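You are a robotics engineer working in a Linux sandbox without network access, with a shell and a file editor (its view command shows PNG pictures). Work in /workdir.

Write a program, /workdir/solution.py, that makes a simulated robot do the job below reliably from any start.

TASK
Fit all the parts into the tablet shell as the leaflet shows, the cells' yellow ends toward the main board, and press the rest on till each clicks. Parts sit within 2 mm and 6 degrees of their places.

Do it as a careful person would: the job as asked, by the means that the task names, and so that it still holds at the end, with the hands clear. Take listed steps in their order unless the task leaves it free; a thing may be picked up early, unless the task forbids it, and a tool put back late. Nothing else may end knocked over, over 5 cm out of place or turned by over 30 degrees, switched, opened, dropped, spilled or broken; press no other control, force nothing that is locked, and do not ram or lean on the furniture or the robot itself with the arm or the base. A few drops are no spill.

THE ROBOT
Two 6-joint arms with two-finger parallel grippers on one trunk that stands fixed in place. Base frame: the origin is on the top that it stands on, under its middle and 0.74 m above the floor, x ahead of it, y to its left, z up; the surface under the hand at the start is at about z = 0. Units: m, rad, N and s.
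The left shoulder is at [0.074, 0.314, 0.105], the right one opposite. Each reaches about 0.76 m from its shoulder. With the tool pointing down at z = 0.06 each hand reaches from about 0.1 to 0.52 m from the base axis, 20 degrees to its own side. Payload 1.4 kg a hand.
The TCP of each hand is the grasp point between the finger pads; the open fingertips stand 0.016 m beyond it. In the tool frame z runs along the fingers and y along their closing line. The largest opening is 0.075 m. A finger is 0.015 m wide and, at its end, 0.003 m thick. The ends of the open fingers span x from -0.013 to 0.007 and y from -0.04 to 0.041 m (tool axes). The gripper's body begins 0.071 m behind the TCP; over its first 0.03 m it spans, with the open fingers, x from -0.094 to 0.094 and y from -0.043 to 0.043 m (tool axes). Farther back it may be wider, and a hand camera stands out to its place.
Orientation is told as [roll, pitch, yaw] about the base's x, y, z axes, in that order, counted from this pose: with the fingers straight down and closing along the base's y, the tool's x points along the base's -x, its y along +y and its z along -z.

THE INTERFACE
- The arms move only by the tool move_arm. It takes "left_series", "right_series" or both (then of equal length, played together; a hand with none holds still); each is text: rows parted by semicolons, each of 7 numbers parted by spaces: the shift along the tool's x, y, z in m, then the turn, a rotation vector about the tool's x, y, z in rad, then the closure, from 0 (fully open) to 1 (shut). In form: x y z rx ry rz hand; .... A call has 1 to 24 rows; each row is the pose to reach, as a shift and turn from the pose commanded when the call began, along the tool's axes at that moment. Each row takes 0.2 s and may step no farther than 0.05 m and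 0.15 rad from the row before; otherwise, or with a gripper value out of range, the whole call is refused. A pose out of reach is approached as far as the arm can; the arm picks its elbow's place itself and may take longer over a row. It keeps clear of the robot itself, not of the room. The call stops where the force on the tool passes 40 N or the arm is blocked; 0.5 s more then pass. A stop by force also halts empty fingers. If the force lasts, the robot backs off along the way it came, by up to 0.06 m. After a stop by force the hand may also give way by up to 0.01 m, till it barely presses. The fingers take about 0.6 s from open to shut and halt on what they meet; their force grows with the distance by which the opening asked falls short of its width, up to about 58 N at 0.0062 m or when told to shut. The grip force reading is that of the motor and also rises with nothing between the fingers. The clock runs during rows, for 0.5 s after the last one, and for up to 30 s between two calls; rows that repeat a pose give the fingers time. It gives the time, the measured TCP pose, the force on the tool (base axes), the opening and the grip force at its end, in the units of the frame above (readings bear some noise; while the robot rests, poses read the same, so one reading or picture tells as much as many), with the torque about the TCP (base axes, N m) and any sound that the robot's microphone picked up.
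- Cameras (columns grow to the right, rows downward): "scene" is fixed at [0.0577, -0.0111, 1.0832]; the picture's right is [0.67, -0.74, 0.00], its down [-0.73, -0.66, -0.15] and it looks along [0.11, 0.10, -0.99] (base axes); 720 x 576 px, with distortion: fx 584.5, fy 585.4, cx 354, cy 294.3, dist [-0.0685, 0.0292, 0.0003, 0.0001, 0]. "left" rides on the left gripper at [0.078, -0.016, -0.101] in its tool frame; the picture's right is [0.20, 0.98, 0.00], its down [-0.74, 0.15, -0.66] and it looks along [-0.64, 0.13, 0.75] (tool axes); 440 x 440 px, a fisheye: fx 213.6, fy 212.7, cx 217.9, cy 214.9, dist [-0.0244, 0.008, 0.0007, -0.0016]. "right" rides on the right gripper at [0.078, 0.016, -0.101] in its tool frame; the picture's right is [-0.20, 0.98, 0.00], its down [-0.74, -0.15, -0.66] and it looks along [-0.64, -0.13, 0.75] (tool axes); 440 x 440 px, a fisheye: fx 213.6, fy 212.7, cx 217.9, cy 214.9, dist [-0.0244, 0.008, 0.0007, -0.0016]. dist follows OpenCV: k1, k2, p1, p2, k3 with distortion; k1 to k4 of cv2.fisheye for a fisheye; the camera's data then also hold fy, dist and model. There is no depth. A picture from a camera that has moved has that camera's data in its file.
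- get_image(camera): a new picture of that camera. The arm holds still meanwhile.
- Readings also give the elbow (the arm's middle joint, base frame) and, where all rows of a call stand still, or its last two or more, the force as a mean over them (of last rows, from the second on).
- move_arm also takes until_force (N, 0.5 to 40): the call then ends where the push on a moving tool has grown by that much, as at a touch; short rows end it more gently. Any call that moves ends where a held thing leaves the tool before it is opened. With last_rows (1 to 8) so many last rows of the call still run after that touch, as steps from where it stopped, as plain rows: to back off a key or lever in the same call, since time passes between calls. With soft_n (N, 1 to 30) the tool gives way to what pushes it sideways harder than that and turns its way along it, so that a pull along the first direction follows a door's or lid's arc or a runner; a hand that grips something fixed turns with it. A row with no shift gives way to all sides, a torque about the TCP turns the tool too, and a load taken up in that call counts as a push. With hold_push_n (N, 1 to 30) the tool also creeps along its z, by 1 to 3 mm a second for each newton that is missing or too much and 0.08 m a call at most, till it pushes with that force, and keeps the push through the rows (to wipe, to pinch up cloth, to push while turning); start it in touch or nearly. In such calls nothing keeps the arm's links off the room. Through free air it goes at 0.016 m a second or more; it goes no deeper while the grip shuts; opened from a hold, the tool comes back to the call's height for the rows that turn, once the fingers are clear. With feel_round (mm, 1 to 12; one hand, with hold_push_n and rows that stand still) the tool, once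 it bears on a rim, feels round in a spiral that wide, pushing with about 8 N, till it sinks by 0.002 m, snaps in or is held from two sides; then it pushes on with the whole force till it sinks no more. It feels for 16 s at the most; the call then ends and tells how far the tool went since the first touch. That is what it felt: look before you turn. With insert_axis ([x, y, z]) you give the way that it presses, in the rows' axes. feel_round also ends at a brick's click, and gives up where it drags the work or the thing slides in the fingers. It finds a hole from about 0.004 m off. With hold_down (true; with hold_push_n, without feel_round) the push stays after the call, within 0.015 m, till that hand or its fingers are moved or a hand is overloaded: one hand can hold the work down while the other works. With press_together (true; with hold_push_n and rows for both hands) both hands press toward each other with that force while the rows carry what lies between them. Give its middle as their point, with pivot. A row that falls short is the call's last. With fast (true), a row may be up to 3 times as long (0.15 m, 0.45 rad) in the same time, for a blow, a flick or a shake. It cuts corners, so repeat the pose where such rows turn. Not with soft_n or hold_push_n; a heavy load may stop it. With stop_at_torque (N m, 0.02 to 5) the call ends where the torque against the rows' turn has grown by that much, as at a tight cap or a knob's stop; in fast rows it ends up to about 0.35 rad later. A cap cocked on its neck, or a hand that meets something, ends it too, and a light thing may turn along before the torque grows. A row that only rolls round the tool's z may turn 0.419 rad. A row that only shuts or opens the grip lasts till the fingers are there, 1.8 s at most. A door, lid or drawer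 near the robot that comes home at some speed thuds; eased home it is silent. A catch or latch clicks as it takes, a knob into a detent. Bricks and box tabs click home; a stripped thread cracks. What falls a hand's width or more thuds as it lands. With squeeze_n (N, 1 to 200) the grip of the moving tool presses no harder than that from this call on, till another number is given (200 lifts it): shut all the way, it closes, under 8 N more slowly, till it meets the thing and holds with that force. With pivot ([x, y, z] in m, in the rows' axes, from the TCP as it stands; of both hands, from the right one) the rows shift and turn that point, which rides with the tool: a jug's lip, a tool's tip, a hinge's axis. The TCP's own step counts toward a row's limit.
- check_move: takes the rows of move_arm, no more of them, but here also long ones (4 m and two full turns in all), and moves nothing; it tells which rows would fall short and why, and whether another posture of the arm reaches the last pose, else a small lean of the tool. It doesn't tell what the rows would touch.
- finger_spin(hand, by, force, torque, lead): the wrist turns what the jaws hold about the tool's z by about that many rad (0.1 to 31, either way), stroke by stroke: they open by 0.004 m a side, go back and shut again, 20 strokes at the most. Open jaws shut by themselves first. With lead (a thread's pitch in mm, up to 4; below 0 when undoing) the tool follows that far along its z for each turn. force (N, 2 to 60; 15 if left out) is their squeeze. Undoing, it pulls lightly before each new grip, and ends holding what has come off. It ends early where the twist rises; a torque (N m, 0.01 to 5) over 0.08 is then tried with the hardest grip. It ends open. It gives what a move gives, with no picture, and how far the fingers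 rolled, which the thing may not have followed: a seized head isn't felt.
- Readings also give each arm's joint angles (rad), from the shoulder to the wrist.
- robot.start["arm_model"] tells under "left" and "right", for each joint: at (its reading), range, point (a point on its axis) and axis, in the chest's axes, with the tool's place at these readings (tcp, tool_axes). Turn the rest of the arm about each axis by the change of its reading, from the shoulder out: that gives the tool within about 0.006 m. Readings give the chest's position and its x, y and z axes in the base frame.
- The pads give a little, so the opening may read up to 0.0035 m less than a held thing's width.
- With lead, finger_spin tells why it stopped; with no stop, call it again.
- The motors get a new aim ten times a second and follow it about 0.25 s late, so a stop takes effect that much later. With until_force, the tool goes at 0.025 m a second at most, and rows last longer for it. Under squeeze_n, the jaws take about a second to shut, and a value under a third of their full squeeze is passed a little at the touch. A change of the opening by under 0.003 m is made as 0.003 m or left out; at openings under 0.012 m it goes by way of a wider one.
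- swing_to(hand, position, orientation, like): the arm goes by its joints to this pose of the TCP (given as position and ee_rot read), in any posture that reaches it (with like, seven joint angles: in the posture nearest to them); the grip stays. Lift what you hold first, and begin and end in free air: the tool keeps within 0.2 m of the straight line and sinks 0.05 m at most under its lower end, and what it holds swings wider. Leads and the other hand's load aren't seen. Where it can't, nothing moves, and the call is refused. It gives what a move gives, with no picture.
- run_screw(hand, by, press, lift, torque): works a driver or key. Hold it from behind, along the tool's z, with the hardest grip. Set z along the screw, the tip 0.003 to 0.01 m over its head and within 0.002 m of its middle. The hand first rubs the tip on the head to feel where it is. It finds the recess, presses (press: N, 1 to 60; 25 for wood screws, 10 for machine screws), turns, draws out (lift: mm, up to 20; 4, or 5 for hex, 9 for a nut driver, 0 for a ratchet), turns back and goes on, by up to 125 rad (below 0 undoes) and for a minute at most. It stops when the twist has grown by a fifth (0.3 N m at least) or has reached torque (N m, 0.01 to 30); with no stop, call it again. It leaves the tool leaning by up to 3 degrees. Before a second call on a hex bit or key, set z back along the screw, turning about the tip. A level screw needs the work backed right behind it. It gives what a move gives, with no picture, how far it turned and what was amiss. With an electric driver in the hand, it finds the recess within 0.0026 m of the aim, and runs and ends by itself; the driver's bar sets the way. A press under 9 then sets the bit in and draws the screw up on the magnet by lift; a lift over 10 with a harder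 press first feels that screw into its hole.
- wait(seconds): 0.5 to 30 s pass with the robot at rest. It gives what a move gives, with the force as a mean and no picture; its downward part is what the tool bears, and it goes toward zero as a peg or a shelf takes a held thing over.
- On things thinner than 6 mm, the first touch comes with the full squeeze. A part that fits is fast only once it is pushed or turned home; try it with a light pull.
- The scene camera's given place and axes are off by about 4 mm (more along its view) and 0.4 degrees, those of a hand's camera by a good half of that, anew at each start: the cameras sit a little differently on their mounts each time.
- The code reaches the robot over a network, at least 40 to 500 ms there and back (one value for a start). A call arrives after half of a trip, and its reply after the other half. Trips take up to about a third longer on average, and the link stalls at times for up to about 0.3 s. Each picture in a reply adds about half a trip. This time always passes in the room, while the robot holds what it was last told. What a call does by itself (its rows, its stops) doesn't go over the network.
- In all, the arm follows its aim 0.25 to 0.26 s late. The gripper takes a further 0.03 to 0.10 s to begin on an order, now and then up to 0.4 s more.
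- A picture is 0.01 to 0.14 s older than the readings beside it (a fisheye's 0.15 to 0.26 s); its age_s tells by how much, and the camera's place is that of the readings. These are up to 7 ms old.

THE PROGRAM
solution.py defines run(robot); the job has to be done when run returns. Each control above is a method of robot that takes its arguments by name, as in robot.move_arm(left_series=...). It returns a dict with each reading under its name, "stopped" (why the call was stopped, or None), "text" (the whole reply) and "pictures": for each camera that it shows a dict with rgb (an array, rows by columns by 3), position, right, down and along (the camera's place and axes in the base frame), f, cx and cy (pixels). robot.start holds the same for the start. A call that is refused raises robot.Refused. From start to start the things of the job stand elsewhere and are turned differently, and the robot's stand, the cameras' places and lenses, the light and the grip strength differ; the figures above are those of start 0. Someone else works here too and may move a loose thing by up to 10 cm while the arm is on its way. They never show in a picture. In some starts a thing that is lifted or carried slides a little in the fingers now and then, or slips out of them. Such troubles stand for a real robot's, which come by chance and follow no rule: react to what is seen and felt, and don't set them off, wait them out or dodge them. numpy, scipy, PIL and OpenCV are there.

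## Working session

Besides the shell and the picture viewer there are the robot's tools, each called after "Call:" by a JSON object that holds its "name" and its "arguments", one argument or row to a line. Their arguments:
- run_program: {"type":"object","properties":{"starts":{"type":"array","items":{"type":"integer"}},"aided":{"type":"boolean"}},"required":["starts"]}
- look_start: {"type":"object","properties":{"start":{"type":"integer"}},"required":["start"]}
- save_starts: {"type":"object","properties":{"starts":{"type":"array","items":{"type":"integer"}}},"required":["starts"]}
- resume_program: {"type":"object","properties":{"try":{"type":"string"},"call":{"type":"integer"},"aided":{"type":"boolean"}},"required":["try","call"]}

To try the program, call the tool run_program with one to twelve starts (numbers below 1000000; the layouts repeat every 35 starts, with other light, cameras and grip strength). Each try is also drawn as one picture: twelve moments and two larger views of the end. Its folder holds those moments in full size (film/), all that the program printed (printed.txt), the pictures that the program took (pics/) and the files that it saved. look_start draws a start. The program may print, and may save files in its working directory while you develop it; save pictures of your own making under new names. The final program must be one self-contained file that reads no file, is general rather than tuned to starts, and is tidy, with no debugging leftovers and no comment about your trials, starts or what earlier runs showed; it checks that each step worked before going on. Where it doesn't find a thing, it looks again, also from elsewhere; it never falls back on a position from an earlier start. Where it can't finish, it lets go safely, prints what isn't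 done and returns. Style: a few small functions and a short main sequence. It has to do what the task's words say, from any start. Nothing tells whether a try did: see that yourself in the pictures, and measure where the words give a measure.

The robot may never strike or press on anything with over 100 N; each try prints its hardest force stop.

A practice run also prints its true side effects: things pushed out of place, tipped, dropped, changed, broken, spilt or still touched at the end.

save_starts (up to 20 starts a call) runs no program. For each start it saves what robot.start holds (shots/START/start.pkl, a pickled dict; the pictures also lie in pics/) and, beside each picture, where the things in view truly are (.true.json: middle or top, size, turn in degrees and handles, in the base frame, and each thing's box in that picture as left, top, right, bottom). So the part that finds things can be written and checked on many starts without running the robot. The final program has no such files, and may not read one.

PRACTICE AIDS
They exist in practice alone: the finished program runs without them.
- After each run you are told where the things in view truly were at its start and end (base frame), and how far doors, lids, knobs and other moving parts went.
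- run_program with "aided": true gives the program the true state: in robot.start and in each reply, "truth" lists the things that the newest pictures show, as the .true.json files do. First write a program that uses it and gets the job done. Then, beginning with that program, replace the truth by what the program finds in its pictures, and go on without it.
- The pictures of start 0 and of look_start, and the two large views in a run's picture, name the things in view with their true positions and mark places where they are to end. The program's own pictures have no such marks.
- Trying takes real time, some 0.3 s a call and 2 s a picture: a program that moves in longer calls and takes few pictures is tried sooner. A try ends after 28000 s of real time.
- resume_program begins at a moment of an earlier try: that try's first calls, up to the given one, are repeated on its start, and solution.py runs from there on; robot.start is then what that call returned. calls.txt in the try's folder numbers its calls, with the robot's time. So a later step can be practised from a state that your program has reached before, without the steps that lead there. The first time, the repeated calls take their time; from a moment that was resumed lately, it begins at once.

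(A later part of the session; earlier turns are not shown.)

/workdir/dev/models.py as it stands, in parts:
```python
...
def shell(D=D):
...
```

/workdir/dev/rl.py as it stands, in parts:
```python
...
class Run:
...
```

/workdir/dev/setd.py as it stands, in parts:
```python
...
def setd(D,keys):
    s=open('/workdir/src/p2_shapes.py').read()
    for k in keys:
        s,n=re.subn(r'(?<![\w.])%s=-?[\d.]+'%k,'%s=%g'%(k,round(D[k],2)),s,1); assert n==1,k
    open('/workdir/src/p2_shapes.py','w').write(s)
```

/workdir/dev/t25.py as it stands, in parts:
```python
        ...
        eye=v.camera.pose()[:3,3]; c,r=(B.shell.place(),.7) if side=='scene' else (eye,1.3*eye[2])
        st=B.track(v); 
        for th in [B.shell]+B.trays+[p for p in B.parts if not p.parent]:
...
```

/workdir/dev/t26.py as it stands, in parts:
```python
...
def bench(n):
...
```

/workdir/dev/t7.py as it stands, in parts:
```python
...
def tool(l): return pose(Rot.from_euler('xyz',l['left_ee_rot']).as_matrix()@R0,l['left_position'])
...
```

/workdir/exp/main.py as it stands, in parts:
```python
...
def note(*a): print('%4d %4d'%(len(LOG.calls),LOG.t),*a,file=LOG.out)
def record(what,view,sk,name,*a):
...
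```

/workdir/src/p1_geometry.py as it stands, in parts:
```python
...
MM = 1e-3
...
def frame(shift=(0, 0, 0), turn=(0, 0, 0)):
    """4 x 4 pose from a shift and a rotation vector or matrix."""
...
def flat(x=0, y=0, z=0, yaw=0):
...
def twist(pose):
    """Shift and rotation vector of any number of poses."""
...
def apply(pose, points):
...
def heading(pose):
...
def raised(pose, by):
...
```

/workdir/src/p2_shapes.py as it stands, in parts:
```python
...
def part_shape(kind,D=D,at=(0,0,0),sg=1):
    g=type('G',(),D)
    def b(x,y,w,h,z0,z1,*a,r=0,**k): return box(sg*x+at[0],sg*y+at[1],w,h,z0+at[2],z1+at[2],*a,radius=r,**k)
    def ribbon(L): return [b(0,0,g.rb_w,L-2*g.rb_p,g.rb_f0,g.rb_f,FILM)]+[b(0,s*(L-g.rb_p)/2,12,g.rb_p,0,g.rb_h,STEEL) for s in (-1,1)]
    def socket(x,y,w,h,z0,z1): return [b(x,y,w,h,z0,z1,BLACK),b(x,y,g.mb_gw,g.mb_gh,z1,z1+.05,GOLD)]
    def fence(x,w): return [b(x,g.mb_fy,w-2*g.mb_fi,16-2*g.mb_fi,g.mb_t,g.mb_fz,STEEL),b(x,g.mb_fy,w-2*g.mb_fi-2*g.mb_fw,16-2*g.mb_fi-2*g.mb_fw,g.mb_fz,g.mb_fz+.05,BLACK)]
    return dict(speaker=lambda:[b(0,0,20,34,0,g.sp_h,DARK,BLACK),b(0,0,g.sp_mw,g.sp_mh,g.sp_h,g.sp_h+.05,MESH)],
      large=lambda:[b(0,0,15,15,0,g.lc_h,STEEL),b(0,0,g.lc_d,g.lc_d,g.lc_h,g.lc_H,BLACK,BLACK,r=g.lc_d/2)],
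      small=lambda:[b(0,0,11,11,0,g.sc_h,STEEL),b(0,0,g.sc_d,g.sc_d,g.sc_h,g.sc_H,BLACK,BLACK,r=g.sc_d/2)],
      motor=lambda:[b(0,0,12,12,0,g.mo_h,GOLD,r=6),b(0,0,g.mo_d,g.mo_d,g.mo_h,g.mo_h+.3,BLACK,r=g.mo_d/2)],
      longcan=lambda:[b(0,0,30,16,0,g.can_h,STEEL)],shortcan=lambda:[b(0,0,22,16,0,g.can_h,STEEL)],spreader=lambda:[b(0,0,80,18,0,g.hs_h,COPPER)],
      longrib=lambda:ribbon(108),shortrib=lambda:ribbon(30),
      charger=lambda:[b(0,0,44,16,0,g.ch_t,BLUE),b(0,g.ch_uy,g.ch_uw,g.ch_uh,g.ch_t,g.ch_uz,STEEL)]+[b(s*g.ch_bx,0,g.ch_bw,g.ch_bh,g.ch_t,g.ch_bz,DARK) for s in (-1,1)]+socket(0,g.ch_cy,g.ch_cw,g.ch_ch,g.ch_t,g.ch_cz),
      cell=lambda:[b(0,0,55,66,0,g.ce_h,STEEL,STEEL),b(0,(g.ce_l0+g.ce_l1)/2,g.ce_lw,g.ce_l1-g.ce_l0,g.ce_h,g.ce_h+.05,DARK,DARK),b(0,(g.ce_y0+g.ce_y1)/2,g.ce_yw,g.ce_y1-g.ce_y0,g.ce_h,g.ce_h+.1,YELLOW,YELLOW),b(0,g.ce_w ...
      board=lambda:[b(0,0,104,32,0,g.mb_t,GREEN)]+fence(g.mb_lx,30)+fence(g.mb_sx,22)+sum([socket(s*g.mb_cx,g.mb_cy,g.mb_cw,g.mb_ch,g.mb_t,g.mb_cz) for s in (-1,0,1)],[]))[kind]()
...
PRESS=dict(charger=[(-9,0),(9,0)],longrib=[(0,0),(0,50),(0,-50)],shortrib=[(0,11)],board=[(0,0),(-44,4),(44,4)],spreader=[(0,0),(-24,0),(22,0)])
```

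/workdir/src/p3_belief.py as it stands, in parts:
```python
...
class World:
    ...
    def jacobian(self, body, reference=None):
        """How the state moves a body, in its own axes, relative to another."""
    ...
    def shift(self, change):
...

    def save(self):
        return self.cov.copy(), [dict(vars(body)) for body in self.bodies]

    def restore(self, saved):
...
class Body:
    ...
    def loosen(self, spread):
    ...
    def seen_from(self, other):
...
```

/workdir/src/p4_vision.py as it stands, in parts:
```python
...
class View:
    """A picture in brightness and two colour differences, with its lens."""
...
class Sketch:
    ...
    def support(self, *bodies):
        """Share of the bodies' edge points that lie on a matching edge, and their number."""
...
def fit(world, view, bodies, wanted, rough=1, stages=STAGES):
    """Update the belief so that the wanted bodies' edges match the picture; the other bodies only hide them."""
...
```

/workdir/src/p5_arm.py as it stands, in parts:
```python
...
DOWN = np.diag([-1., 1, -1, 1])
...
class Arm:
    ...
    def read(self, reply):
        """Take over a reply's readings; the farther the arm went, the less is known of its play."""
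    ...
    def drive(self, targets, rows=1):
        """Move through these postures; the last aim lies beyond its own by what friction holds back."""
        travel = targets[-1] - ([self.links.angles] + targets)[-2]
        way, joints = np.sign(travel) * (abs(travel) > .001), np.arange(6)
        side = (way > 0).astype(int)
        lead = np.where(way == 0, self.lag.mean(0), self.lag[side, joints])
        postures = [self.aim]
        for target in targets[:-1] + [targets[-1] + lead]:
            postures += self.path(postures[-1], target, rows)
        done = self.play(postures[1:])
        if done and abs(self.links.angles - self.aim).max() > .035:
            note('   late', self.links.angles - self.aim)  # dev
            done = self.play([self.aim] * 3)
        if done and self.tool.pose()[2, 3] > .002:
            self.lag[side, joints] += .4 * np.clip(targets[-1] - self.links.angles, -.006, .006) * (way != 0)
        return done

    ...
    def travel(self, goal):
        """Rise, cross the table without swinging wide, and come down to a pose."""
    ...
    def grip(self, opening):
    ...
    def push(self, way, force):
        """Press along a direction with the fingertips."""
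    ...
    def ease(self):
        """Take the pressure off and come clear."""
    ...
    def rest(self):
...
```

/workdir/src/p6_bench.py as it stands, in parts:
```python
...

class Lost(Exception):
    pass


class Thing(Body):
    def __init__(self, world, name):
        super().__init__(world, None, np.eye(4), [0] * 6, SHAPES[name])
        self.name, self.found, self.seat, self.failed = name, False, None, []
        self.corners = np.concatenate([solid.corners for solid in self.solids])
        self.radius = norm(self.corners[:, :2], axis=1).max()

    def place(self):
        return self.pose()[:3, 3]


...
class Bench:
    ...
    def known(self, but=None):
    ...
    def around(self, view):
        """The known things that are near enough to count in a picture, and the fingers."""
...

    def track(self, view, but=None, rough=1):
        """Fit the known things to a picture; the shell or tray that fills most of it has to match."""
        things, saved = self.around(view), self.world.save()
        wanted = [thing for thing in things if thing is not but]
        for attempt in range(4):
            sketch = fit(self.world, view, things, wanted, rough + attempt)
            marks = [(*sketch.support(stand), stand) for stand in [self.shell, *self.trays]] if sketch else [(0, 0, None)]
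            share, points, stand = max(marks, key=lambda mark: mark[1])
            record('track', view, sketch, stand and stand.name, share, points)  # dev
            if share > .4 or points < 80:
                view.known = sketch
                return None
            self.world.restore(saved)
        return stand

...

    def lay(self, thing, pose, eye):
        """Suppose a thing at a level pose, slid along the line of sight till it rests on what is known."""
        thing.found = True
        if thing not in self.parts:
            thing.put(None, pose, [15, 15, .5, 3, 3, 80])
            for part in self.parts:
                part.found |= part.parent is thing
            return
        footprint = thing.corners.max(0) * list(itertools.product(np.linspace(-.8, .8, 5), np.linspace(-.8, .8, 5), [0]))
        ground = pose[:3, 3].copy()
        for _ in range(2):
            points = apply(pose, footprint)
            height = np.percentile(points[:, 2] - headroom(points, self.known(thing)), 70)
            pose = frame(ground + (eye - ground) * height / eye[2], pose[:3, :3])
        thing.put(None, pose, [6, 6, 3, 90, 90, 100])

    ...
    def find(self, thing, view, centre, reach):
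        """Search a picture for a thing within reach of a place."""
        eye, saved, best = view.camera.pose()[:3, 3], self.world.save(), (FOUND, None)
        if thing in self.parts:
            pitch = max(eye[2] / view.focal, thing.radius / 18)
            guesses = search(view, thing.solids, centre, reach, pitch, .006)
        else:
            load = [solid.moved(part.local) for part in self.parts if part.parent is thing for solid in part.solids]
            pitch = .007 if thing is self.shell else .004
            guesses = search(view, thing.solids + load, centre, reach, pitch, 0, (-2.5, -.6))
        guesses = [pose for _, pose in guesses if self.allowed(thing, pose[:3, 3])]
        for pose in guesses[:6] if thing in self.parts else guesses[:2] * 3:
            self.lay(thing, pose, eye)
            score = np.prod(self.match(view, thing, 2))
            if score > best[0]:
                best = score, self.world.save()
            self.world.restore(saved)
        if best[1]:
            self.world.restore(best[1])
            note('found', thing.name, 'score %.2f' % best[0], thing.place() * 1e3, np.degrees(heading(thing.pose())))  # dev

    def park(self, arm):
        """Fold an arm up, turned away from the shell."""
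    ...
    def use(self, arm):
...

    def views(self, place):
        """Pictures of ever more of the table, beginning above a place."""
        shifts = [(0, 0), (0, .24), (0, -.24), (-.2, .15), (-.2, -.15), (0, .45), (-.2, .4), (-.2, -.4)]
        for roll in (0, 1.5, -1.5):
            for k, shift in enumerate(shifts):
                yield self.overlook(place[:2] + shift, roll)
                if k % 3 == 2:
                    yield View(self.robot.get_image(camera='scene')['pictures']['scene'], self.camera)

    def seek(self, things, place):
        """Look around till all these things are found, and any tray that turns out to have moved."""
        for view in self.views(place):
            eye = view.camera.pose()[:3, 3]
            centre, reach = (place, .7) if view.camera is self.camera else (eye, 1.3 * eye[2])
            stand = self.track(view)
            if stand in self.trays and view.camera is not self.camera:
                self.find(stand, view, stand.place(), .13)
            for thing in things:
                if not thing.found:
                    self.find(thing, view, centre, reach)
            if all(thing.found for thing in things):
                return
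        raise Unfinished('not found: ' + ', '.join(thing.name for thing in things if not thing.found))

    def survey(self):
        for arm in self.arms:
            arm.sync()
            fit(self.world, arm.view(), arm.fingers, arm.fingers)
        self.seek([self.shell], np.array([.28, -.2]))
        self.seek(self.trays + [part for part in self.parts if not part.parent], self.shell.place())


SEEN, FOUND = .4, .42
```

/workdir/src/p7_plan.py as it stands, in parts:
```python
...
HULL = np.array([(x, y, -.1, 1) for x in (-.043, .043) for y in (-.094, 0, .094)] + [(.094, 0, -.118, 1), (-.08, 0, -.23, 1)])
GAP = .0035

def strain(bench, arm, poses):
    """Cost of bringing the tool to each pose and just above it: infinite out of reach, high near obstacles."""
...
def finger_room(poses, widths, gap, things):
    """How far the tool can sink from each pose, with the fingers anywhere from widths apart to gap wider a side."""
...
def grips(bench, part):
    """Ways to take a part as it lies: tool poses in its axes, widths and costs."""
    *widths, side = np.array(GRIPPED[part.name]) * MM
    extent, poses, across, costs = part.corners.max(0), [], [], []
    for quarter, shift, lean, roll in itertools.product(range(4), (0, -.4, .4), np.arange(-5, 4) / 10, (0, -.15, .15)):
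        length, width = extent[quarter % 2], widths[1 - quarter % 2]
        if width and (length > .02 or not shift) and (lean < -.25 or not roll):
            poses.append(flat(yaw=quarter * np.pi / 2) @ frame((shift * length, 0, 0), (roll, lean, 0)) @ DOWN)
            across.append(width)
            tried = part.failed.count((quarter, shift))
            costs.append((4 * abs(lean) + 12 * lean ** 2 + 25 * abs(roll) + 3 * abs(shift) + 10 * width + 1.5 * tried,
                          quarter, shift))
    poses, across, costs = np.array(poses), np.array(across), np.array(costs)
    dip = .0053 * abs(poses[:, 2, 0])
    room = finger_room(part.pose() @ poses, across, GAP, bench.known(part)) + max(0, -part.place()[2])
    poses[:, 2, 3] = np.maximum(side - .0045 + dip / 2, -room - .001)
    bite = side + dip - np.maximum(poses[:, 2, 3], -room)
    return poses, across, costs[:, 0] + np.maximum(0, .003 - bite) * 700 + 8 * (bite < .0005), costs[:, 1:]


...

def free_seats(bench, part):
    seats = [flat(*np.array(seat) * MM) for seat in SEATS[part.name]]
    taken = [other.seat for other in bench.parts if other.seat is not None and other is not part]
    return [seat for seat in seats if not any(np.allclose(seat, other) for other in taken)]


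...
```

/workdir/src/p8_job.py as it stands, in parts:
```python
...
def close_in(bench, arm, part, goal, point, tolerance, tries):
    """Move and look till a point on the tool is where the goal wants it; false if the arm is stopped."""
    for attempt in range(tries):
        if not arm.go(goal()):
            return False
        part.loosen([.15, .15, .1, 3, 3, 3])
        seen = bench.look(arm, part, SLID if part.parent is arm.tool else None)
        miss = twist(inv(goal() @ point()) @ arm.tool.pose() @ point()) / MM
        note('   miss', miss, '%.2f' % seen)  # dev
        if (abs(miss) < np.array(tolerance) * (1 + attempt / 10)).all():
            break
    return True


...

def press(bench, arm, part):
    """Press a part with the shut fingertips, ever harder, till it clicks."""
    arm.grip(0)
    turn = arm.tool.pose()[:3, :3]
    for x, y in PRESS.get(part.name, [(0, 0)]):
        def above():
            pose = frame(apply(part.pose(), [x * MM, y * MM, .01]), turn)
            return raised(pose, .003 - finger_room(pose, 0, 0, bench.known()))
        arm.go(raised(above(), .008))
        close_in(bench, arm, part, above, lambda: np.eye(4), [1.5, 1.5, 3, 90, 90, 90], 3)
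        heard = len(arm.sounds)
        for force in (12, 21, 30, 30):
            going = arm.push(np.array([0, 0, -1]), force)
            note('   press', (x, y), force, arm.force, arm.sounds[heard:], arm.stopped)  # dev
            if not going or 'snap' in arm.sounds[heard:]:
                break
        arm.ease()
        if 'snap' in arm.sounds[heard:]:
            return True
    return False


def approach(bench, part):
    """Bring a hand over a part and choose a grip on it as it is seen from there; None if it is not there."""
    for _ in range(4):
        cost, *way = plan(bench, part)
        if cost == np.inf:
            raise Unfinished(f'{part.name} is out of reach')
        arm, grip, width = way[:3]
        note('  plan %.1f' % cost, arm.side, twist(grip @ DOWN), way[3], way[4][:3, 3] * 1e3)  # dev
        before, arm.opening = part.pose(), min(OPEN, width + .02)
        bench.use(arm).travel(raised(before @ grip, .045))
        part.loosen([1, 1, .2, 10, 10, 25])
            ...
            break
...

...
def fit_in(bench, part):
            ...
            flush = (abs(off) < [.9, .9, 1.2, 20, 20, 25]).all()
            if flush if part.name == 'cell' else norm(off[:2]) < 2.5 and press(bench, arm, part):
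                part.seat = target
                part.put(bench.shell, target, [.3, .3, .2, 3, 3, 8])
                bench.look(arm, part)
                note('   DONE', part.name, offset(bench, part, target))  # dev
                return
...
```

```bash
cd /workdir && tail -16 runs/014_start43/log.txt | cut -c1-170; python3 lg.py 14 48 0 999 v | grep -n -m40 -A40 "PART motor 0" | cut -c1-170 | head -34; python3 lg.py 14 36 | grep -E "PART|laid|drop|DONE|press|late" | head -40
```

```text
  File "solution.py", line 1243, in assemble
    fit_in(bench, part)
    ~~~~~~^^^^^^^^^^^^^
  File "solution.py", line 1215, in fit_in
    if not pick(bench, arm, part, grip, width):
           ~~~~^^^^^^^^^^^^^^^^^^^^^^^^^^^^^^^
  File "solution.py", line 1120, in pick
    and close_in(bench, arm, part, above(0), lambda: np.eye(4), [2, 1.5, 1.3, 60, 60, 40], 2)):
        ~~~~~~~~^^^^^^^^^^^^^^^^^^^^^^^^^^^^^^^^^^^^^^^^^^^^^^^^^^^^^^^^^^^^^^^^^^^^^^^^^^^^^
  File "solution.py", line 1107, in close_in
    seen = bench.look(arm, part, SLID if part.parent is arm.tool else None)
  File "solution.py", line 882, in look
    raise Lost(stand)
<run_path>.Lost: <<run_path>.Thing object at 0x7efc2a6fe710>

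 151  203 END cpu 34.826497689
67:128 PART motor 0
68-128 plan 1.8 right [0. 0. -0. 0.0 -0.0 1.5] ((1.0), (0.0)) [-99. 0. 18.]
69-133 miss [1.3 -0.2 2.1 -2. 1.6 -0.9] 0.91  |T.73|mot .96*.97|T.64|mot .76*1.00
70-135 miss [0.5 0.5 -1.2 -2.0 1.4 3.8] 0.86  |T.68|mot .72*.99
71-137 miss [0.5 -0.3 -0.4 1.8 -0.3 -2.0] 0.69  |T.68|mot .54*1.00
72-138 closed 0.0107 [0. 0.59 -0.38] plan z -0.2 [-0.7 -0.9 0.9]
73-141 in hand [1.29 -0.63 0.35 -97.01 138.41 -1591.61] release 0.0047 0.57  |T.90|mot .32*1.00*.60|mot .55*.98*.87|mot .58*.98*.87
74-143 miss [2.3 -0.1 -0.5 -30.5 -27.1 -5.1] 0.74  |T.87|mot .59*1.00*.82|mot .22*1.00*.60|mot .33*.94*.70
75-145 miss [0.2 0.4 -0.5 -5.9 -22.6 1.3] 0.84  |T.89|mot .69*1.00*.84
76-147 miss [-1.5 -0.9 0.5 -3.5 -14.9 8.8] 0.78  |T.87|mot .62*1.00*.83|mot .56*1.00*.82|mot .12*.74*.51
77-149 miss [-0.4 0.0 -0.3 -6.1 -15.3 0.8] 0.71  |T.87|mot .56*1.00*.71|mot .40*.98*.53
78-149 drop [-0.4 0.0 4.3 -6.1 -15.3 0.8]
79-152 laid [-0.2 -0.1 1.0 5.0 -0.1 0.8]  |T.92|mot .96*1.00*.75
80-156 miss [-1.0 -0.1 -0.7 0.7 -2.3 2.6] 1.06  |T.90|mot .91*1.00*.58
81-157 press (0, 0) 12 [0.5 -0.4 11.4] [] None
82-158 press (0, 0) 21 [-2. -2.1 19.3] [] None
83-159 press (0, 0) 30 [-3.2 -4.9 27.8] [] None
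84-160 press (0, 0) 30 [-4.4 -3.7 30.9] [] None
85-163 PART motor 1
86-163 plan 1.2 right [0. 0. 0. 0. 0. 1.5] ((1.0), (0.0)) [-99. 0. 18.]
87-168 miss [0.5 -0.4 -0.5 -1.3 1.8 2.2] 0.99  |T.91|mot .96*.99*.90|T.90|mot .84*1.00*.94
88-170 miss [1.0 -1.3 0.1 0.5 5.6 1.8] 0.85  |T.89|mot .70*1.00*.93
89-171 closed 0.0158 [0. 1.04 0.17] plan z 0.1 [0.7 1.2 2.4]
90-173 PART motor 2
91-173 plan 1.1 right [0. 0. -0. 0. 0. 3.1] ((2.0), (0.0)) [-99. 0. 18.]
92-178 miss [1.2 -0.8 0.0 5.8 2.1 1.5] 0.71  |T.97|mot .96*1.00*.89|T.95|mot .56*1.00*.93
93-180 miss [-0.5 -0.3 -0.6 -5.7 12.0 1.1] 0.45  |T.94|mot .30*1.00*.68
94-181 closed 0.0158 [0.5 -0. -0.69] plan z -0.0 [-0.7 0.2 1.7]
95-183 PART motor 3
96-183 plan 2.6 left [0. 0. 0. 0. -0.2 0.] ((0.0), (0.0)) [-99. 0. 18.]
97-190 miss [2.5 -1.3 4.2 9.2 29.1 0.2] 0.51  |T.86|mot .96*.98*.83|T.79|mot .36*1.00*.77
98-192 miss [1.0 -1.0 2.9 3.2 21.3 0.9] 0.79  |T.80|mot .64*.99*.90
99-194 miss [1.1 0.3 0.5 2.5 7.8 -2.1] 0.65  |T.76|mot .50*1.00*.92
100-195 closed 0.0158 [0.98 0. 0.81] plan z 0.9 [1.7 -2.5 1.3]
16 PART board 0
32 PART board 1
49 drop [-0.2 -0.3 3.8 0.3 -2.2 0.4]
52 laid [-0.2 0.1 0.7 -0.9 3.4 2.1]
57 press (0, 0) 12 [-0.6 0.1 7.9] [] None
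58 press (0, 0) 21 [-1. 1.4 18.4] ['snap'] None
62 DONE board [-0.0 0.1 -0.0 -0.0 -0.4 2.7]
62 PART charger 0
81 drop [0.1 -0.1 7.7 -4.4 6.3 -0.2]
84 laid [-0.2 -0.1 1. -0.1 -2.1 -1.4]
91 press (-9, 0) 12 [-0.5 1.6 9.5] [] None
92 press (-9, 0) 21 [-0.6 2.6 18.1] ['snap'] None
96 DONE charger [-0.0 0.0 -0. 0.0 -0.1 -0.8]
96 PART cell 0
132 drop [0.0 -0.0 2.5 1.7 2.1 0.4]
135 laid [0.0 -0.2 0.3 -4.4 -2.4 -3.4]
136 DONE cell [-0.0 -0.0 -0.0 -0.0 0.0 -1.1]
136 PART cell 0
163 drop [0. -0.1 3.2 -0.8 -0.3 1.1]
166 laid [0.0 -0.1 0.1 0.6 -7.6 2.9]
167 DONE cell [-0.0 -0.1 -0.0 0.1 -0.6 3.1]
167 PART motor 0
193 drop [-0.0 -0.3 4.2 3.6 -0.2 1.3]
196 laid [-0.3 -0.0 0.9 0.2 -6.3 1.3]
201 press (0, 0) 12 [-1.1 0.1 11.1] [] None
202 press (0, 0) 21 [-3.7 1. 20.2] [] None
203 press (0, 0) 30 [-6.1 2.3 28.3] [] None
204 press (0, 0) 30 [-5.6 2.1 29.9] [] None
207 PART motor 1
226 PART motor 2
238 PART motor 3
248 PART motor 4
263 PART motor 5
276 PART motor 6
291 PART motor 7
301 PART motor 8
328 drop [0.3 -0.1 2.1 0.5 -1.0 0.8]
331 laid [0.0 -0. 1.2 -1.8 -3.3 0.8]
336 press (0, 0) 12 [0.7 1.1 8.7] [] None
337 press (0, 0) 21 [-2.5 -2.4 15.5] [] None
```

```bash
cd /workdir && python3 lg.py 13 36 155 184 | cut -c1-150; python3 lg.py 14 36 196 207| cut -c1-150; cd dev; cat > t31.py <<'E'
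from rl import *
for run,st,a,b in ((13,36,176,184),(14,36,198,207),(14,48,154,163)):
    R=Run(run,st); print(run,st)
    for i in range(a,b):
        n,k,r=R.calls[i]
        if n=='get_image': print(i+1,'img',[(t['centre'],t['yaw'],t['tilt']) for t in r['truth'] if 'motor' in t['name']]); continue
        s='left' if 'left_series' in k or k.get('hand')=='left' else 'right'
        print(i+1,n[:5],k.get('hold_push_n',''),np.array(r[s+'_position'])*1e3,np.array(r[s+'_ee_rot'])*1e3,r[s+'_contact_force'],r[s+'_grip_width'],[l for l in r['text'].split('\n') if 'went' in l or 'heard' in l])
E
python3 t31.py | cut -c1-200
```

```text
157 miss [1.4 -0.0 -0.1 3.1 4.5 1.9]
159 miss [0.4 -0.5 -0.3 -0.9 0.2 3.3]
161 miss [0.4 -0.4 -0.1 2.2 -0.3 1.3]
162 closed 0.0105 [0.43 0. -0.16 0. 0. 0.]
165 in hand [0.67 -0.25 0.44 1.25 -4. -0.] release 0.0036
167 miss [0.6 -0.9 -0.5 2.8 7.9 -2.7]
169 miss [1.6 -2.3 -1.3 -2.1 -0.1 -5.2]
174 laid [0.1 -0.0 1.3 0.5 -2.5 -0.1]
178 miss [0.3 -0.4 -1.5 2.5 -0.6 -0.8]
179 press (0, 0) 12 [-0.3 0.2 10.3] [] None
180 press (0, 0) 21 [-1.6 -0.7 18.9] ['snap'] None
184 DONE motor [0.1 -0.0 0.0 -0.0 0.3 -0.]
184 PART large 0
184 plan 1.1 left [0. 0. 0. 0. 0. 0.] ((0.0), (0.0)) [-70. 50. 18.]
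196 laid [-0.3 -0.0 0.9 0.2 -6.3 1.3]
200 miss [0.4 0.4 -0.6 -0.5 1.1 0.2] 0.72
201 press (0, 0) 12 [-1.1 0.1 11.1] [] None
202 press (0, 0) 21 [-3.7 1. 20.2] [] None
203 press (0, 0) 30 [-6.1 2.3 28.3] [] None
204 press (0, 0) 30 [-5.6 2.1 29.9] [] None
207 PART motor 1
207 plan 1.3 left [0. 0. 0. 0. 0. 0.] ((0.0), (0.0)) [-99. 0. 18.]
13 36
177 move_  [307.3  69.5  46.5] [   49.  -108. -1565.] [0.8, 0.8, 1.0] 0.0 []
178 img [([0.315, 0.089, 0.021], -90.0, 0)]
179 move_ 12 [307.6  69.7  40.2] [   54.  -105. -1565.] [-0.3, 0.2, 10.3] 0.0 []
180 move_ 21 [307.2  69.6  37.9] [   61.   -98. -1566.] [-1.6, -0.7, 18.9] 0.0 ['heard: snap']
181 move_  [303.9  75.4  44.8] [   38.   -81. -1560.] [-0.4, 0.0, -1.9] 0.0 []
182 move_  [301.8  78.5  88.5] [   37.   -80. -1560.] [0.5, -0.4, -1.6] 0.0 []
183 swing  [301.7  78.3  87.9] [   37.   -79. -1560.] [-0.4, 0.7, -0.8] 0.0 []
184 img [([0.315, 0.089, 0.02], -90.0, 0)]
14 36
199 move_  [308.1  72.8  50.2] [  129.  -243. -1576.] [-0.7, -0.3, 1.3] 0.0 []
200 img [([0.315, 0.089, 0.021], -108.0, 0)]
201 move_ 12 [308.2  71.8  44.3] [  133.  -244. -1578.] [-1.1, 0.1, 11.1] 0.0 []
202 move_ 21 [308.3  71.9  43.1] [  141.  -243. -1576.] [-3.7, 1.0, 20.2] 0.0 []
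203 move_ 30 [307.7  72.1  39.3] [  148.  -239. -1574.] [-6.1, 2.3, 28.3] 0.0 []
204 move_ 30 [307.5  72.2  38.5] [  148.  -239. -1574.] [-5.6, 2.1, 29.9] 0.0 []
205 move_  [308.2  72.4  45.7] [  145.  -246. -1578.] [-2.1, 1.7, 4.1] 0.0 []
206 move_  [304.6  79.3  76.5] [  119.  -222. -1570.] [0.1, -0.3, -0.8] 0.0 []
207 swing  [304.5  79.3  76. ] [  117.  -220. -1570.] [-0.6, -0.8, 0.0] 0.0 []
14 48
155 move_  [ 314.4 -112.    43.8] [  19. -187.   -9.] [-0.3, -0.5, 0.6] 0.0 []
156 img [([0.315, -0.111, 0.021], -89.0, 0)]
157 move_ 12 [ 315.1 -111.6   38. ] [  21. -188.   -9.] [0.5, -0.4, 11.4] 0.0 []
158 move_ 21 [ 314.8 -111.6   37.4] [  31. -201.   -7.] [-2.0, -2.1, 19.3] 0.0 []
159 move_ 30 [ 314.1 -112.    33.4] [  42. -204.   -5.] [-3.2, -4.9, 27.8] 0.0 []
160 move_ 30 [ 313.9 -112.3   32.9] [  42. -202.   -5.] [-4.4, -3.7, 30.9] 0.0 []
161 move_  [ 313.5 -111.6   38.9] [  32. -188.   -5.] [-1.1, -2.2, 3.4] 0.0 []
162 move_  [ 312.9 -112.3   72.4] [  11. -159.   -4.] [-0.9, 0.2, -0.7] 0.0 []
163 swing  [ 313.  -112.5   72.5] [  11. -157.   -4.] [0.1, 0.1, -0.3] 0.0 []
```

```bash
cd /workdir && python3 lg.py 14 43 83 151 v | cut -c1-170 | grep -v "File\|~~\|^ " | tail -32; grep -B14 Traceback runs/014_start43/log.txt | cut -c1-80 | head -14; python3 lg.py 14 36 16 33 v | cut -c1-170;  python3 lg.py 14 36 96 133 v | cut -c1-170
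```

```text
98 miss [1.4 0.4 0.9 -5.6 -3.1 -2.0] 0.82  |T.95|cel .70*.95*.95
100 miss [1.5 0.1 0.2 0.1 -1.2 -4.0] 0.84  |T.93|cel .72*.95*.92
102 miss [0.2 1.4 0.4 2.6 -0.5 -1.3] 0.86  |T.94|cel .74*.96*.99
104 miss [0.3 0.1 -0.0 0.4 -1.6 0.1] 0.83  |T.93|cel .72*.95*.92
104 drop [0.3 0.1 3.2 0.4 -1.6 0.1]
107 laid [-0.0 -0.4 0.2 -3.7 -2.7 0.9]  |T.96|cel .80*.89*.95
108 DONE cell [-0. -0.2 -0.0 0.0 -0.1 1.1]  |T.95|cel .79*.90*.95
108 PART cell 0
108 plan 1.6 right [0. 0. 0. 0. 0. 3.1] ((2.0), (0.0)) [40. -14. 18.]
110 PART cell 1  |T.74|cel .00*.03|cel .03*.03*.00|cel .06*.03*.00
113 found cell score 0.8 [353.6 197.0 4.5] -45.76164519724689  el .87*.93|cel .64*.89|cel .30*.03*.00|cel .88*.87*.93|cel .41*.17*.17
113 plan 4.5 left [0. 0. 0. 0. 0. 1.5] ((1.0), (0.0)) [-120. -139.9 0.]
115 PART cell 2  |T.19|cel .04*.03|cel .17*.04|cel .16*.04
117 found trayL score 0.9 [348. 61.0 -0.2] -97.60664437748984  08*1.00|tra .92*1.00|tra .07*.93|tra .92*1.00|tra .07*.94|tra .92*1.00
117 found cell score 0.8 [336.8 250.0 5.2] -45.06555395569447  el .86*.94|cel .80*.89|cel .72*.22|cel .74*.22|cel .60*.29|cel .51*.04
117 plan 4.5 left [0. 0. 0. 0. 0. 1.5] ((1.0), (0.0)) [-120. -139.9 0.]
122 miss [-3.2 2.3 0.5 6.4 3.9 -7.8] 1.03  |T.98|cel .82*.93|T.97|cel .91*.97
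124 miss [-0.0 1.2 0.4 -3.5 -0.6 -3.1] 1.04  |T.97|cel .92*.96
126 miss [0.2 1.1 -1.0 -1.1 -0.3 1.4] 0.96  |T.97|cel .83*.97
127 closed 0.0545 [0. 0.21 -1.07] plan z 0.3 [-1.6 0.8 -0.7]
130 in hand [0.94 0.04 -0.56 8.24 -3.95 -1569.45] release 0.0033 0.88  |T.89|cel .76*.97*.99
132 miss [-0.2 -0.5 -0.2 0.0 -0.0 -9.8] 0.89  |T.90|cel .76*.97
134 miss [-0.7 0.4 -1.8 -1.6 5.2 -0.4] 0.83  |T.87|cel .69*.98
136 miss [-0.6 -0.1 -2.9 -3.4 4.1 1.0] 0.84  |T.86|cel .70*.98
138 miss [0.0 0.3 -1.2 0.2 3.9 0.1] 0.87  |T.88|cel .74*.97
138 drop [0.0 0.3 2.0 0.2 3.9 0.1]
141 PART cell 3  |T.91|cel .89*.97
141 plan 1.7 right [0. 0. 0. 0. 0. 1.5] ((1.0), (0.0)) [40. -14. 18.]
147 miss [0.9 0.1 -2.0 -4.4 8.2 -8.0] 0.98  |T.86|cel .87*.89|T.86|cel .93*.89
151 Traceback (most recent call last):  |T.28|T.28|T.28|T.28|T.31|T.36|T.29|T.36
<run_path>.Lost: <<run_path>.Thing object at 0x7efc2a6fe710>
151 END cpu 34.826497689
 141  190   plan 1.7 right [0.   0.   0.   0.   0.   1.57] (np.float64(1.0), np.
            . track shell 0.86 261
            . match cell 0.87 110 0.89 1.00 197 -101
            . track shell 0.86 209
            . match cell 0.93 122 0.89 1.00 198 -102
 147  200    miss [ 0.97  0.11 -2.04 -4.46  8.24 -8.02] 0.98
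            . track trayL 0.28 166
            . track trayL 0.28 166
            . track trayL 0.28 166
            . track trayL 0.28 166
            . track trayL 0.31 166
            . track trayL 0.36 173
            . track trayL 0.29 166
            . track trayL 0.36 173
16 found board score 0.8 [179.1 -216.0 5.3] -102.9496805071611  04*.69|boa .13*.07*.00|boa .16*.06*.37|boa .17*.06*.55|boa .29*.07*.77
16 PART board 0
16 plan 3.0 right [-0.0 0. -0. 0.1 -0. 3.1] ((2.0), (0.4)) [0. 48. 19.3]
18 plan 4.1 right [-0.0 0. -0. 0.1 -0. 3.1] ((2.0), (0.4)) [0. 48. 19.3]  |T.87|boa .94*.96
23 miss [1.4 0.4 0.6 -1.0 6.2 6.0] 1.03  |T.73|boa .93*.95|T.76|boa .93*.94
25 miss [0.0 0.1 -0.1 0.5 -3.2 -0.7] 1.03  |T.76|boa .95*.93
27 miss [0.0 -0.2 -1.1 2.8 -1.1 4.6] 1.01  |T.79|boa .95*.91
28 closed 0.0312 [-0.15 0. -1.1] plan z -0.4 [-0.9 -0.3 3.7]
29 ! move_arm ['stopped in row 4 (right hand): the held thing left the tool; the commanded pose is now the measured one']
32 PART board 1
32 plan 4.4 right [0. 0. -0. 0. 0. 3.1] ((2.0), (0.0)) [0. 48. 19.3]
96 DONE charger [-0.0 0.0 -0. 0.0 -0.1 -0.8]  |T.97|cha .77*.96*.84
96 PART cell 0
96 plan 1.7 left [0. 0. 0. 0. 0. 1.5] ((1.0), (0.0)) [-40. -14. 18.]
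99 plan 1.5 left [0. 0. 0. 0. 0. 1.5] ((1.0), (0.0)) [-40. -14. 18.]  |T.81|cel .78*.89
104 miss [0.8 -0.4 -0.1 1.7 6. 5.2] 0.89  |T.86|cel .71*.88|cel .72*.88|cel .71*.88|T.75|cel .80*.93
106 miss [0.9 -0.2 -0.8 1.3 7.8 5.4] 0.77  |T.79|cel .65*.95
107 closed 0.0546 [0. 0.97 -0.86] plan z 0.3 [0.2 0.4 0.6]
110 in hand [1.39 -0.02 -0.61 14.95 -10.89 -1564.89] release 0.0033 0.75  |T.92|cel .62*.98*.98|cel .61*.98*.98|cel .61*.98*.98
112 miss [-0.5 -1.3 -2.1 -3.3 3.2 -1.7] 0.67  |T.90|cel .53*.98*.96|cel .53*.98*.96|cel .52*.98*.96
114 miss [-0.9 -1.8 -1.0 -3.7 4.0 -1.9] 0.66  |T.89|cel .52*.98*.97|cel .52*.98*.97|cel .52*.98*.96
116 miss [-0.6 -1.7 -1.4 -3.4 4.2 -1.8] 0.66  |T.88|cel .52*.98*.95|cel .53*.98*.96|cel .52*.98*.95
118 miss [-0.6 -1.7 -1.3 -4.0 4.1 -1.9] 0.71  |T.89|cel .58*.98*.96|cel .58*.98*.96|cel .58*.98*.96
120 miss [-0.4 -1.5 -1.2 -3.9 3.9 -1.8] 0.65  |T.89|cel .51*.99*.94|cel .52*.99*.94|cel .50*.99*.94
122 miss [0.0 -0.9 -0.8 -1.6 2.0 -2.3] 0.72  |T.88|cel .58*.98*.99|cel .58*.98*.99|cel .58*.98*.99
124 miss [0.2 -0.7 -0.3 -1.1 1.4 -2.2] 0.66  |T.87|cel .52*1.00*.98|cel .52*1.00*.97|cel .53*1.00*.98
126 miss [0.7 -0.5 -0.7 -0.3 -1.3 -2.1] 0.66  |T.88|cel .52*.98*.96|cel .52*.98*.96|cel .52*.98*.96
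128 miss [0.4 -0.8 -0.6 -1.8 -0.1 -2.2] 0.70  |T.88|cel .56*.98|cel .57*.98|cel .55*.98
130 miss [0.4 -0.7 -0.5 -1.8 -0.3 -2.4] 0.64  |T.87|cel .49*.99*.98|cel .49*.99*.98|cel .49*.99*.98
132 miss [0.0 -0.0 -0.7 1.7 2.1 0.4] 0.68  |T.87|cel .53*.99*.98|cel .52*.99*.98|cel .52*.99*.98
132 drop [0.0 -0.0 2.5 1.7 2.1 0.4]
```

```bash
cd /workdir && python3 lg.py 14 43 0 16 | cut -c1-170; grep -h "match cell" runs/014_start43/log.txt | head -40 | awk '$4*$6*$7>.2'; python3 lg.py 14 43 83 92 v| cut -c1-170;  python3 lg.py 14 48 0 128 | grep -v miss | cut -c1-150
```

```text
7 found shell score 0.9 [319.6 -248.4 0.0] -95.9195304609956
9 found trayL score 0.8 [365.4 -10.3 -0.0] -100.29846899869341
9 found trayR score 0.8 [292.3 -488.2 -0.1] -96.99354240544925
11 found cell score 0.7 [149.2 80.9 3.4] -126.38823494615193
13 found board score 0.8 [257.0 -680.8 3.3] 47.01171626773174
14 found cell score 0.8 [92.4 96.0 6.3] -119.76151296023252
14 PART board 0
14 plan 1.3 right [0. 0. -0. 0. 0. 0.] ((0.0), (0.0)) [0. 48. 19.3]
16 plan 2.0 right [0. 0. -0. 0. 0. 0.] ((0.0), (0.0)) [0. 48. 19.3]
            . match cell 0.41 43 0.63 1.00 625 114
            . match cell 0.45 39 0.54 1.00 626 115
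            . match cell 0.87 110 0.88 1.00 149 81
            . match cell 0.47 112 0.81 1.00 135 228
            . match cell 0.49 112 0.77 1.00 137 226
            . match cell 0.90 113 0.93 1.00 92 96
            . match cell 0.73 102 0.84 1.00 300 223
            . match cell 0.67 45 0.88 1.00 548 435
            . match cell 0.57 114 0.49 1.00 484 299
            . match cell 0.90 98 0.90 0.70 142 86
            . match cell 0.81 99 0.90 0.33 142 86
84 miss [0.7 1.3 -4.5 -2.8 10.3 4.3] 0.88  |T.78|cel .31*.00*.00|cel .90*.90*.70|T.10|cel .81*.90*.33
86 miss [-0.2 1.7 -2.2 -13.1 -0.4 0.5] 0.87  |T.92|cel .75*.96*.22
88 miss [0.3 -1.0 -2.3 2.1 3.7 1.4] 0.96  |T.92|cel .84*.96*.33
90 miss [-0.3 -0.2 -1.4 -5.5 1.7 3.1] 0.82  |cel .70*.96*.40
92 miss [-0.2 -0.3 0.0 1.1 0.3 0.4] 0.84  |cel .71*.97*.37
7 found shell score 0.9 [316.8 -211.9 0.0] -92.7124105592802
9 found trayL score 0.8 [367.1 43.0 -0.0] -92.56844231230285
12 found cell score 0.6 [175.4 -63.9 2.2] -165.4226639608664
12 found cell score 0.6 [167.8 94.3 4.0] 170.90388942161024
15 found trayR score 0.7 [288.5 -493.0 -0.2] -72.5405706197218
15 found board score 0.6 [416.7 -564.8 6.5] -78.23326501805033
15 PART board 0
15 plan 2.8 right [0. 0. -0. 0. -0.2 0.] ((0.0), (0.0)) [0. 48. 19.3]
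25 closed 0.0312 [-0.07 0. -1.25] plan z -2.5 [2. -1.6 1.1]
28 in hand [0.57 -0.09 2.22 -1.15 195.91 2.06] release 0.0033 0.89
32 drop [0.4 -0.2 2.2 -0.1 -2.4 -0.5]
35 laid [0.0 -0.3 1.1 -11.9 -2.7 1.3]
40 press (0, 0) 12 [0. 0.1 11.5] [] None
41 press (0, 0) 21 [-1.5 -0.8 19.8] ['snap'] None
44 DONE board [0. 0.0 -0.0 -0.2 0.0 1.6]
44 PART charger 0
44 plan 2.5 right [0. 0. -0. 0. 0. 3.1] ((2.0), (0.0)) [0. -67. 18.]
56 closed 0.0156 [0.08 -0. -0.42] plan z -3.0 [-1.2 -0.5 1.6]
60 in hand [0.14 -0.17 2.83 26.66 -0.28 -3137.68] release 0.0077 0.48
64 drop [0.1 0.1 7.5 -6.7 4.2 0.8]
67 laid [-0.4 -0.1 1.0 1.8 1.6 -6.2]
72 press (-9, 0) 12 [-1.6 0.9 11.8] [] None
73 press (-9, 0) 21 [-1.6 3.4 20.8] ['snap'] None
76 DONE charger [-0. -0. -0.0 0.1 -0.0 -0.7]
76 PART cell 0
76 plan 1.6 right [0. 0. 0. 0. 0. 3.1] ((2.0), (0.0)) [-40. -14. 18.]
78 plan 1.6 right [0. 0. 0. 0. 0. 3.1] ((2.0), (0.0)) [-40. -14. 18.]
88 closed 0.0655 [-0.31 0. 0.75] plan z 0.3 [-1.1 -1. 1.3]
91 in hand [0.56 0.08 0.47 -0.54 3.95 -3140.03] release 0.0033 0.81
97 drop [0.2 -0.0 2.1 -1.3 3.6 1.1]
100 laid [0.3 -0.1 0.4 -2.7 -11.3 1.7]
101 DONE cell [0.1 -0.0 -0.0 0.0 -0.5 1.1]
101 PART cell 0
101 plan 1.6 right [0. 0. 0. 0. 0. 3.1] ((2.0), (0.0)) [40. -14. 18.]
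109 closed 0.0655 [-0.28 0. -0.28] plan z 0.3 [-0.4 -1. 1.8]
112 in hand [1.37 0.05 0.25 6.07 5.53 3140.4] release 0.0033 0.81
124 drop [-0.4 0.1 3.0 -3.5 -0.8 -0.4]
127 laid [-0.0 -0.2 0.1 3.2 -7.6 -3.1]
128 DONE cell [-0.1 -0.2 -0.0 0.1 -0.5 -1.4]
128 PART motor 0
128 plan 1.8 right [0. 0. -0. 0.0 -0.0 1.5] ((1.0), (0.0)) [-99. 0. 18.]
```

```bash
cd /workdir && cat > ed.py <<'E'
G='/workdir/src/p1_geometry.py'; S='/workdir/src/p2_shapes.py'; W='/workdir/src/p3_belief.py'; V='/workdir/src/p4_vision.py'; F='/workdir/src/p4b_search.py'
A='/workdir/src/p5_arm.py'; B='/workdir/src/p6_bench.py'; P='/workdir/src/p7_plan.py'; J='/workdir/src/p8_job.py'
def sub(p,a,b,n=1):
    s=open(p).read(); assert a in s,(p,a); open(p,'w').write(s.replace(a,b,n))
def between(p,a,b,new):
    s=open(p).read(); i=s.index(a); j=s.index(b,i) if b else len(s); open(p,'w').write(s[:i]+new+s[j:])
E
python3 - <<'E'
from ed import *
sub(W,"    def save(self):",'''    def tie(self, body, reference, pose, spread):
        """Take in that a body has this pose relative to another; false if that is not believable."""
        slopes, miss = self.jacobian(body, reference), twist(inv(body.seen_from(reference)) @ pose)
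        weight = inv(slopes @ self.cov @ slopes.T + np.diag(np.square(spread)) * MM ** 2)
        if miss @ weight @ miss > 40:
            return False
        gain = self.cov @ slopes.T @ weight
        self.shift(gain @ miss)
        self.cov = self.cov - gain @ slopes @ self.cov
        return True

    def save(self):''')
sub(B,"        self.radius = norm(self.corners[:, :2], axis=1).max()\n","        self.radius = norm(self.corners[:, :2], axis=1).max()\n        self.basis = np.diag([1, 1, 1, 1, 1, name != 'motor'])\n")
between(B,"class Lost(Exception):","class Thing","")
between(B,"    def track(self, view","    def lay(",'''    def track(self, view, but, rough):
        """Fit the known things to a picture; gives the shell or tray that fills most of it if that doesn't match."""
        things, saved = self.around(view), self.world.save()
        wanted = [thing for thing in things if thing is not but]
        for attempt in range(3):
            sketch = fit(self.world, view, things, wanted, rough + attempt)
            marks = [(*sketch.support(stand), stand) for stand in [self.shell, *self.trays]] if sketch else [(0, 0, None)]
            share, points, stand = max(marks, key=lambda mark: mark[1])
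            record('track', view, sketch, stand and stand.name, share, points)  # dev
            if share > .4 or points < 80 and (share > .25 or attempt == 2 or points < 30):
                view.known = sketch
                return None
            self.world.restore(saved)
        return stand

    def orient(self, view, but=None, rough=1):
        """Place a picture among the known things, searching for one that is not where it should be."""
        stand = self.track(view, but, rough)
        if stand:
            before = self.world.save()
            if not self.find(stand, view, stand.place(), .14):
                return False
            pose, moved = stand.seen_from(view.camera), self.world.save()
            self.world.restore(before)
            if not self.world.tie(stand, view.camera, pose, [3, 3, 3, 15, 15, 15]):
                note('   moved', stand.name)  # dev
                self.world.restore(moved)
            stand = self.track(view, but, 1)
        return not stand

    def match(self, view, thing, rough):
        """Fit one thing, with what it carries, to a picture; tells how well it is seen, and at how many points."""
        things = self.around(view)
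        things += [thing] * (thing not in things)
        wanted = [other for other in things if other is thing or other.parent is thing]
        sketch = fit(self.world, view, things, wanted, rough)
        share, points = sketch.support(*wanted) if sketch else (0, 0)
        likeness = sketch.likeness(thing) if points else 0
        novelty = sketch.novelty(thing, view.known) if points and view.known and thing in self.parts else 1
        record('match', view, sketch, thing.name, share, points, likeness, novelty, *thing.place()[:2] * 1e3)  # dev
        return share * likeness, points, novelty

    def look(self, arm, part, slack=None, rough=0):
        """Follow the hand and a part in a new picture; tells how well the part is seen, below 0 if nothing fits.

        A part that matches clearly better within the slack around its place is taken to have moved."""
        view = arm.view()
        if not self.orient(view, part, rough):
            arm.rest()
            return -1
        before = self.world.save()
        score, points, _ = self.match(view, part, 0)
        best, bar = self.world.save(), score + 2 / np.sqrt(points + 40)
        for _ in range(2):
            if slack and bar < .85:
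                self.world.restore(before)
                part.loosen(slack)
                other = self.match(view, part, 2)[0]
                if other > bar:
                    note('   shifted', twist(inv(before[1][self.world.bodies.index(part)]['local']) @ part.local) * 1e3)  # dev
                    score, bar, best = other, other, self.world.save()
        self.world.restore(best)
        return score

''')
sub(B,"            score = np.prod(self.match(view, thing, 2))\n","            score, _, novelty = self.match(view, thing, 2)\n            score *= novelty\n")
sub(B,"np.degrees(heading(thing.pose())))  # dev\n","np.degrees(heading(thing.pose())))  # dev\n        return bool(best[1])\n")
between(B,"            stand = self.track(view)\n","            if all(thing.found",'''            if self.orient(view):
                for thing in things:
                    if not thing.found:
                        self.find(thing, view, centre, reach)
''')
sub(B,"                    yield View(self.robot.get_image(camera='scene')['pictures']['scene'], self.camera)","                    yield self.scene()")
sub(B,"    def views(self, place):","    def scene(self):\n        return View(self.robot.get_image(camera='scene')['pictures']['scene'], self.camera)\n\n    def views(self, place):")
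sub(B,"        self.seek([self.shell], np.array([.28, -.2]))\n","        self.seek([self.shell], np.array([.28, -.2]))\n        self.orient(self.scene())\n        note('scene', self.shell.place() * 1e3, np.degrees(heading(self.shell.pose())))  # dev\n")
sub(B,"SEEN, FOUND = .4, .42","SEEN, FOUND = .25, .42")
sub(A,"            self.lag[side, joints] += .4 * np.clip(targets[-1] - self.links.angles, -.006, .006) * (way != 0)","            left = targets[-1] - self.links.angles\n            gain = np.where(left * way > .8 * abs(travel), .8, .4)\n            self.lag[side, joints] += gain * np.clip(left, -.006, .006) * (way != 0)")
sub(P,"    poses[:, 2, 3] = np.maximum(side - .0045 + dip / 2, -room - .001)","    poses[:, 2, 3] = np.maximum(side - .0045 + dip / 2, np.where(side + dip + room > .003, .0007, -.001) - room)")
sub(P,"def free_seats(",'''def pressing(bench, point, arms):
    """The arm and the turn of its tool for pressing on a point with the lower edge of the fingertips."""
    ways = list(itertools.product(np.arange(16) * np.pi / 8, (-.12, -.25, -.4, -.55, .12, .25)))
    poses = np.array([flat(*point, yaw) @ frame(turn=(0, lean, 0)) @ DOWN @ flat(np.sign(lean) * EDGE) for yaw, lean in ways])
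    costs = [strain(bench, arm, poses) + np.array([5 * abs(lean) + (lean > 0) for _, lean in ways]) + 3 * arm.parked
             + norm(twist(inv(arm.tool.pose()) @ poses)[:, 3:], axis=1) for arm in arms]
    a, k = np.unravel_index(np.argmin(costs), np.shape(costs))
    return arms[a], flat(*-point) @ poses[k]


def free_seats(''')
sub(P,"GAP = .0035","GAP, EDGE = .0035, .005")
between(J,"def press(","def approach(",'''def press(bench, part, spot):
    """Press a spot of a part with the shut fingertips, ever harder, till it clicks."""
    point = lambda: apply(part.pose(), [*np.array(spot) * MM, .01])
    arm, turn = pressing(bench, point() - [0, 0, .007], bench.arms)

    def above():
        pose = flat(*point()) @ turn
        return raised(pose, .003 - finger_room(pose, 0, 0, bench.known()))

    bench.use(arm).opening = 0
    arm.travel(raised(above(), .012))
    arm.grip(0)
    bench.look(arm, part, rough=1)
    heard = len(arm.sounds)
    if close_in(bench, arm, part, above, lambda: np.eye(4), [1, 1, 2, 90, 90, 90], 5):
        for force in (13, 22, 30, 30):
            going = arm.push(np.array([0, 0, -1]), force)
            note('   press', spot, force, arm.force, arm.sounds[heard:], arm.stopped)  # dev
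            if not going or 'snap' in arm.sounds[heard:]:
                break
        arm.ease()
    return 'snap' in arm.sounds[heard:]


''')
sub(J,"        if (abs(miss) < np.array(tolerance) * (1 + attempt / 10)).all():\n            break\n    return True","        if seen >= 0 and (abs(miss) < np.array(tolerance) * (1 + attempt / 10)).all():\n            break\n    return seen >= 0")
sub(J,"false if the arm is stopped.","false if the arm is stopped or lost.")
sub(J,"norm(off[:2]) < 2.5 and press(bench, arm, part):","norm(off[:2]) < 2.5 and any(press(bench, part, spot) for spot in PRESS.get(part.name, [(0, 0)] * 2)):")
sub(J,"                bench.look(arm, part)\n                note('   DONE'","                bench.look(next(arm for arm in bench.arms if not arm.parked), part, rough=1)\n                note('   DONE'")
sub(S,"cell=lambda:[b(0,0,55,66,0,g.ce_h,STEEL,STEEL),","cell=lambda:[b(0,0,55,66,0,g.ce_h,STEEL,STEEL,edges='b'),")
E
python3 build.py exp/main.py; cd dev; sed -i 's/st=B.track(v); /st=not B.orient(v)/' t25.py; python3 t25.py "[37,54]" | cut -c1-150
```

```text
== 37 [('shell', array([ 312., -160.]), -90), ('trayR', array([ 301.36, -411.9 ]), -87)] [('cell', array([534., 239.,   0.])), ('cell', array([167., -
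found shell score 0.94 [ 299.18 -104.35    0.01] -84.54543596376581
found trayR score 0.83 [ 312.22 -405.57   -0.21] -81.95995330133344
found board score 0.60 [ 161.03 -231.76   -0.3 ] -133.39960085099597
 view ('right', 0, 0)  10.3s
found cell score 0.63 [160.32 -96.39   3.17] 65.25603045871566
 view ('right', 0.5, 0)  4.2s
found cell score 0.62 [508.89 245.72   5.64] -21.283151058411306
 view ('right', 0.95, 0)  3.8s
found trayL score 0.94 [244.44 182.23  -0.04] -99.28995785414523
 view ('left', 0, 0)  2.4s
== 54 [('shell', array([ 316., -410.]), -90), ('trayL', array([ 257.31, -128.2 ]), -55), ('trayR', array([ 335.91, -703.72]), -114)] [('cell', array([
found shell score 0.87 [ 320.15 -405.82   -0.02] -84.91040208576874
found trayL score 0.92 [ 235.38 -130.99   -0.23] -50.3513141350468
found trayR score 0.65 [ 365.06 -695.24    0.04] -109.62419944388836
found cell score 0.79 [438.48 -59.34   5.29] 167.89614449915973
found board score 0.89 [ 116.26 -470.37    2.2 ] -67.12668423091843
 view ('right', 0, 0)  11.8s
found cell score 0.77 [ 101.36 -101.31    4.94] -175.35581026164718
 view ('right', 0.5, 0)  2.1s
```

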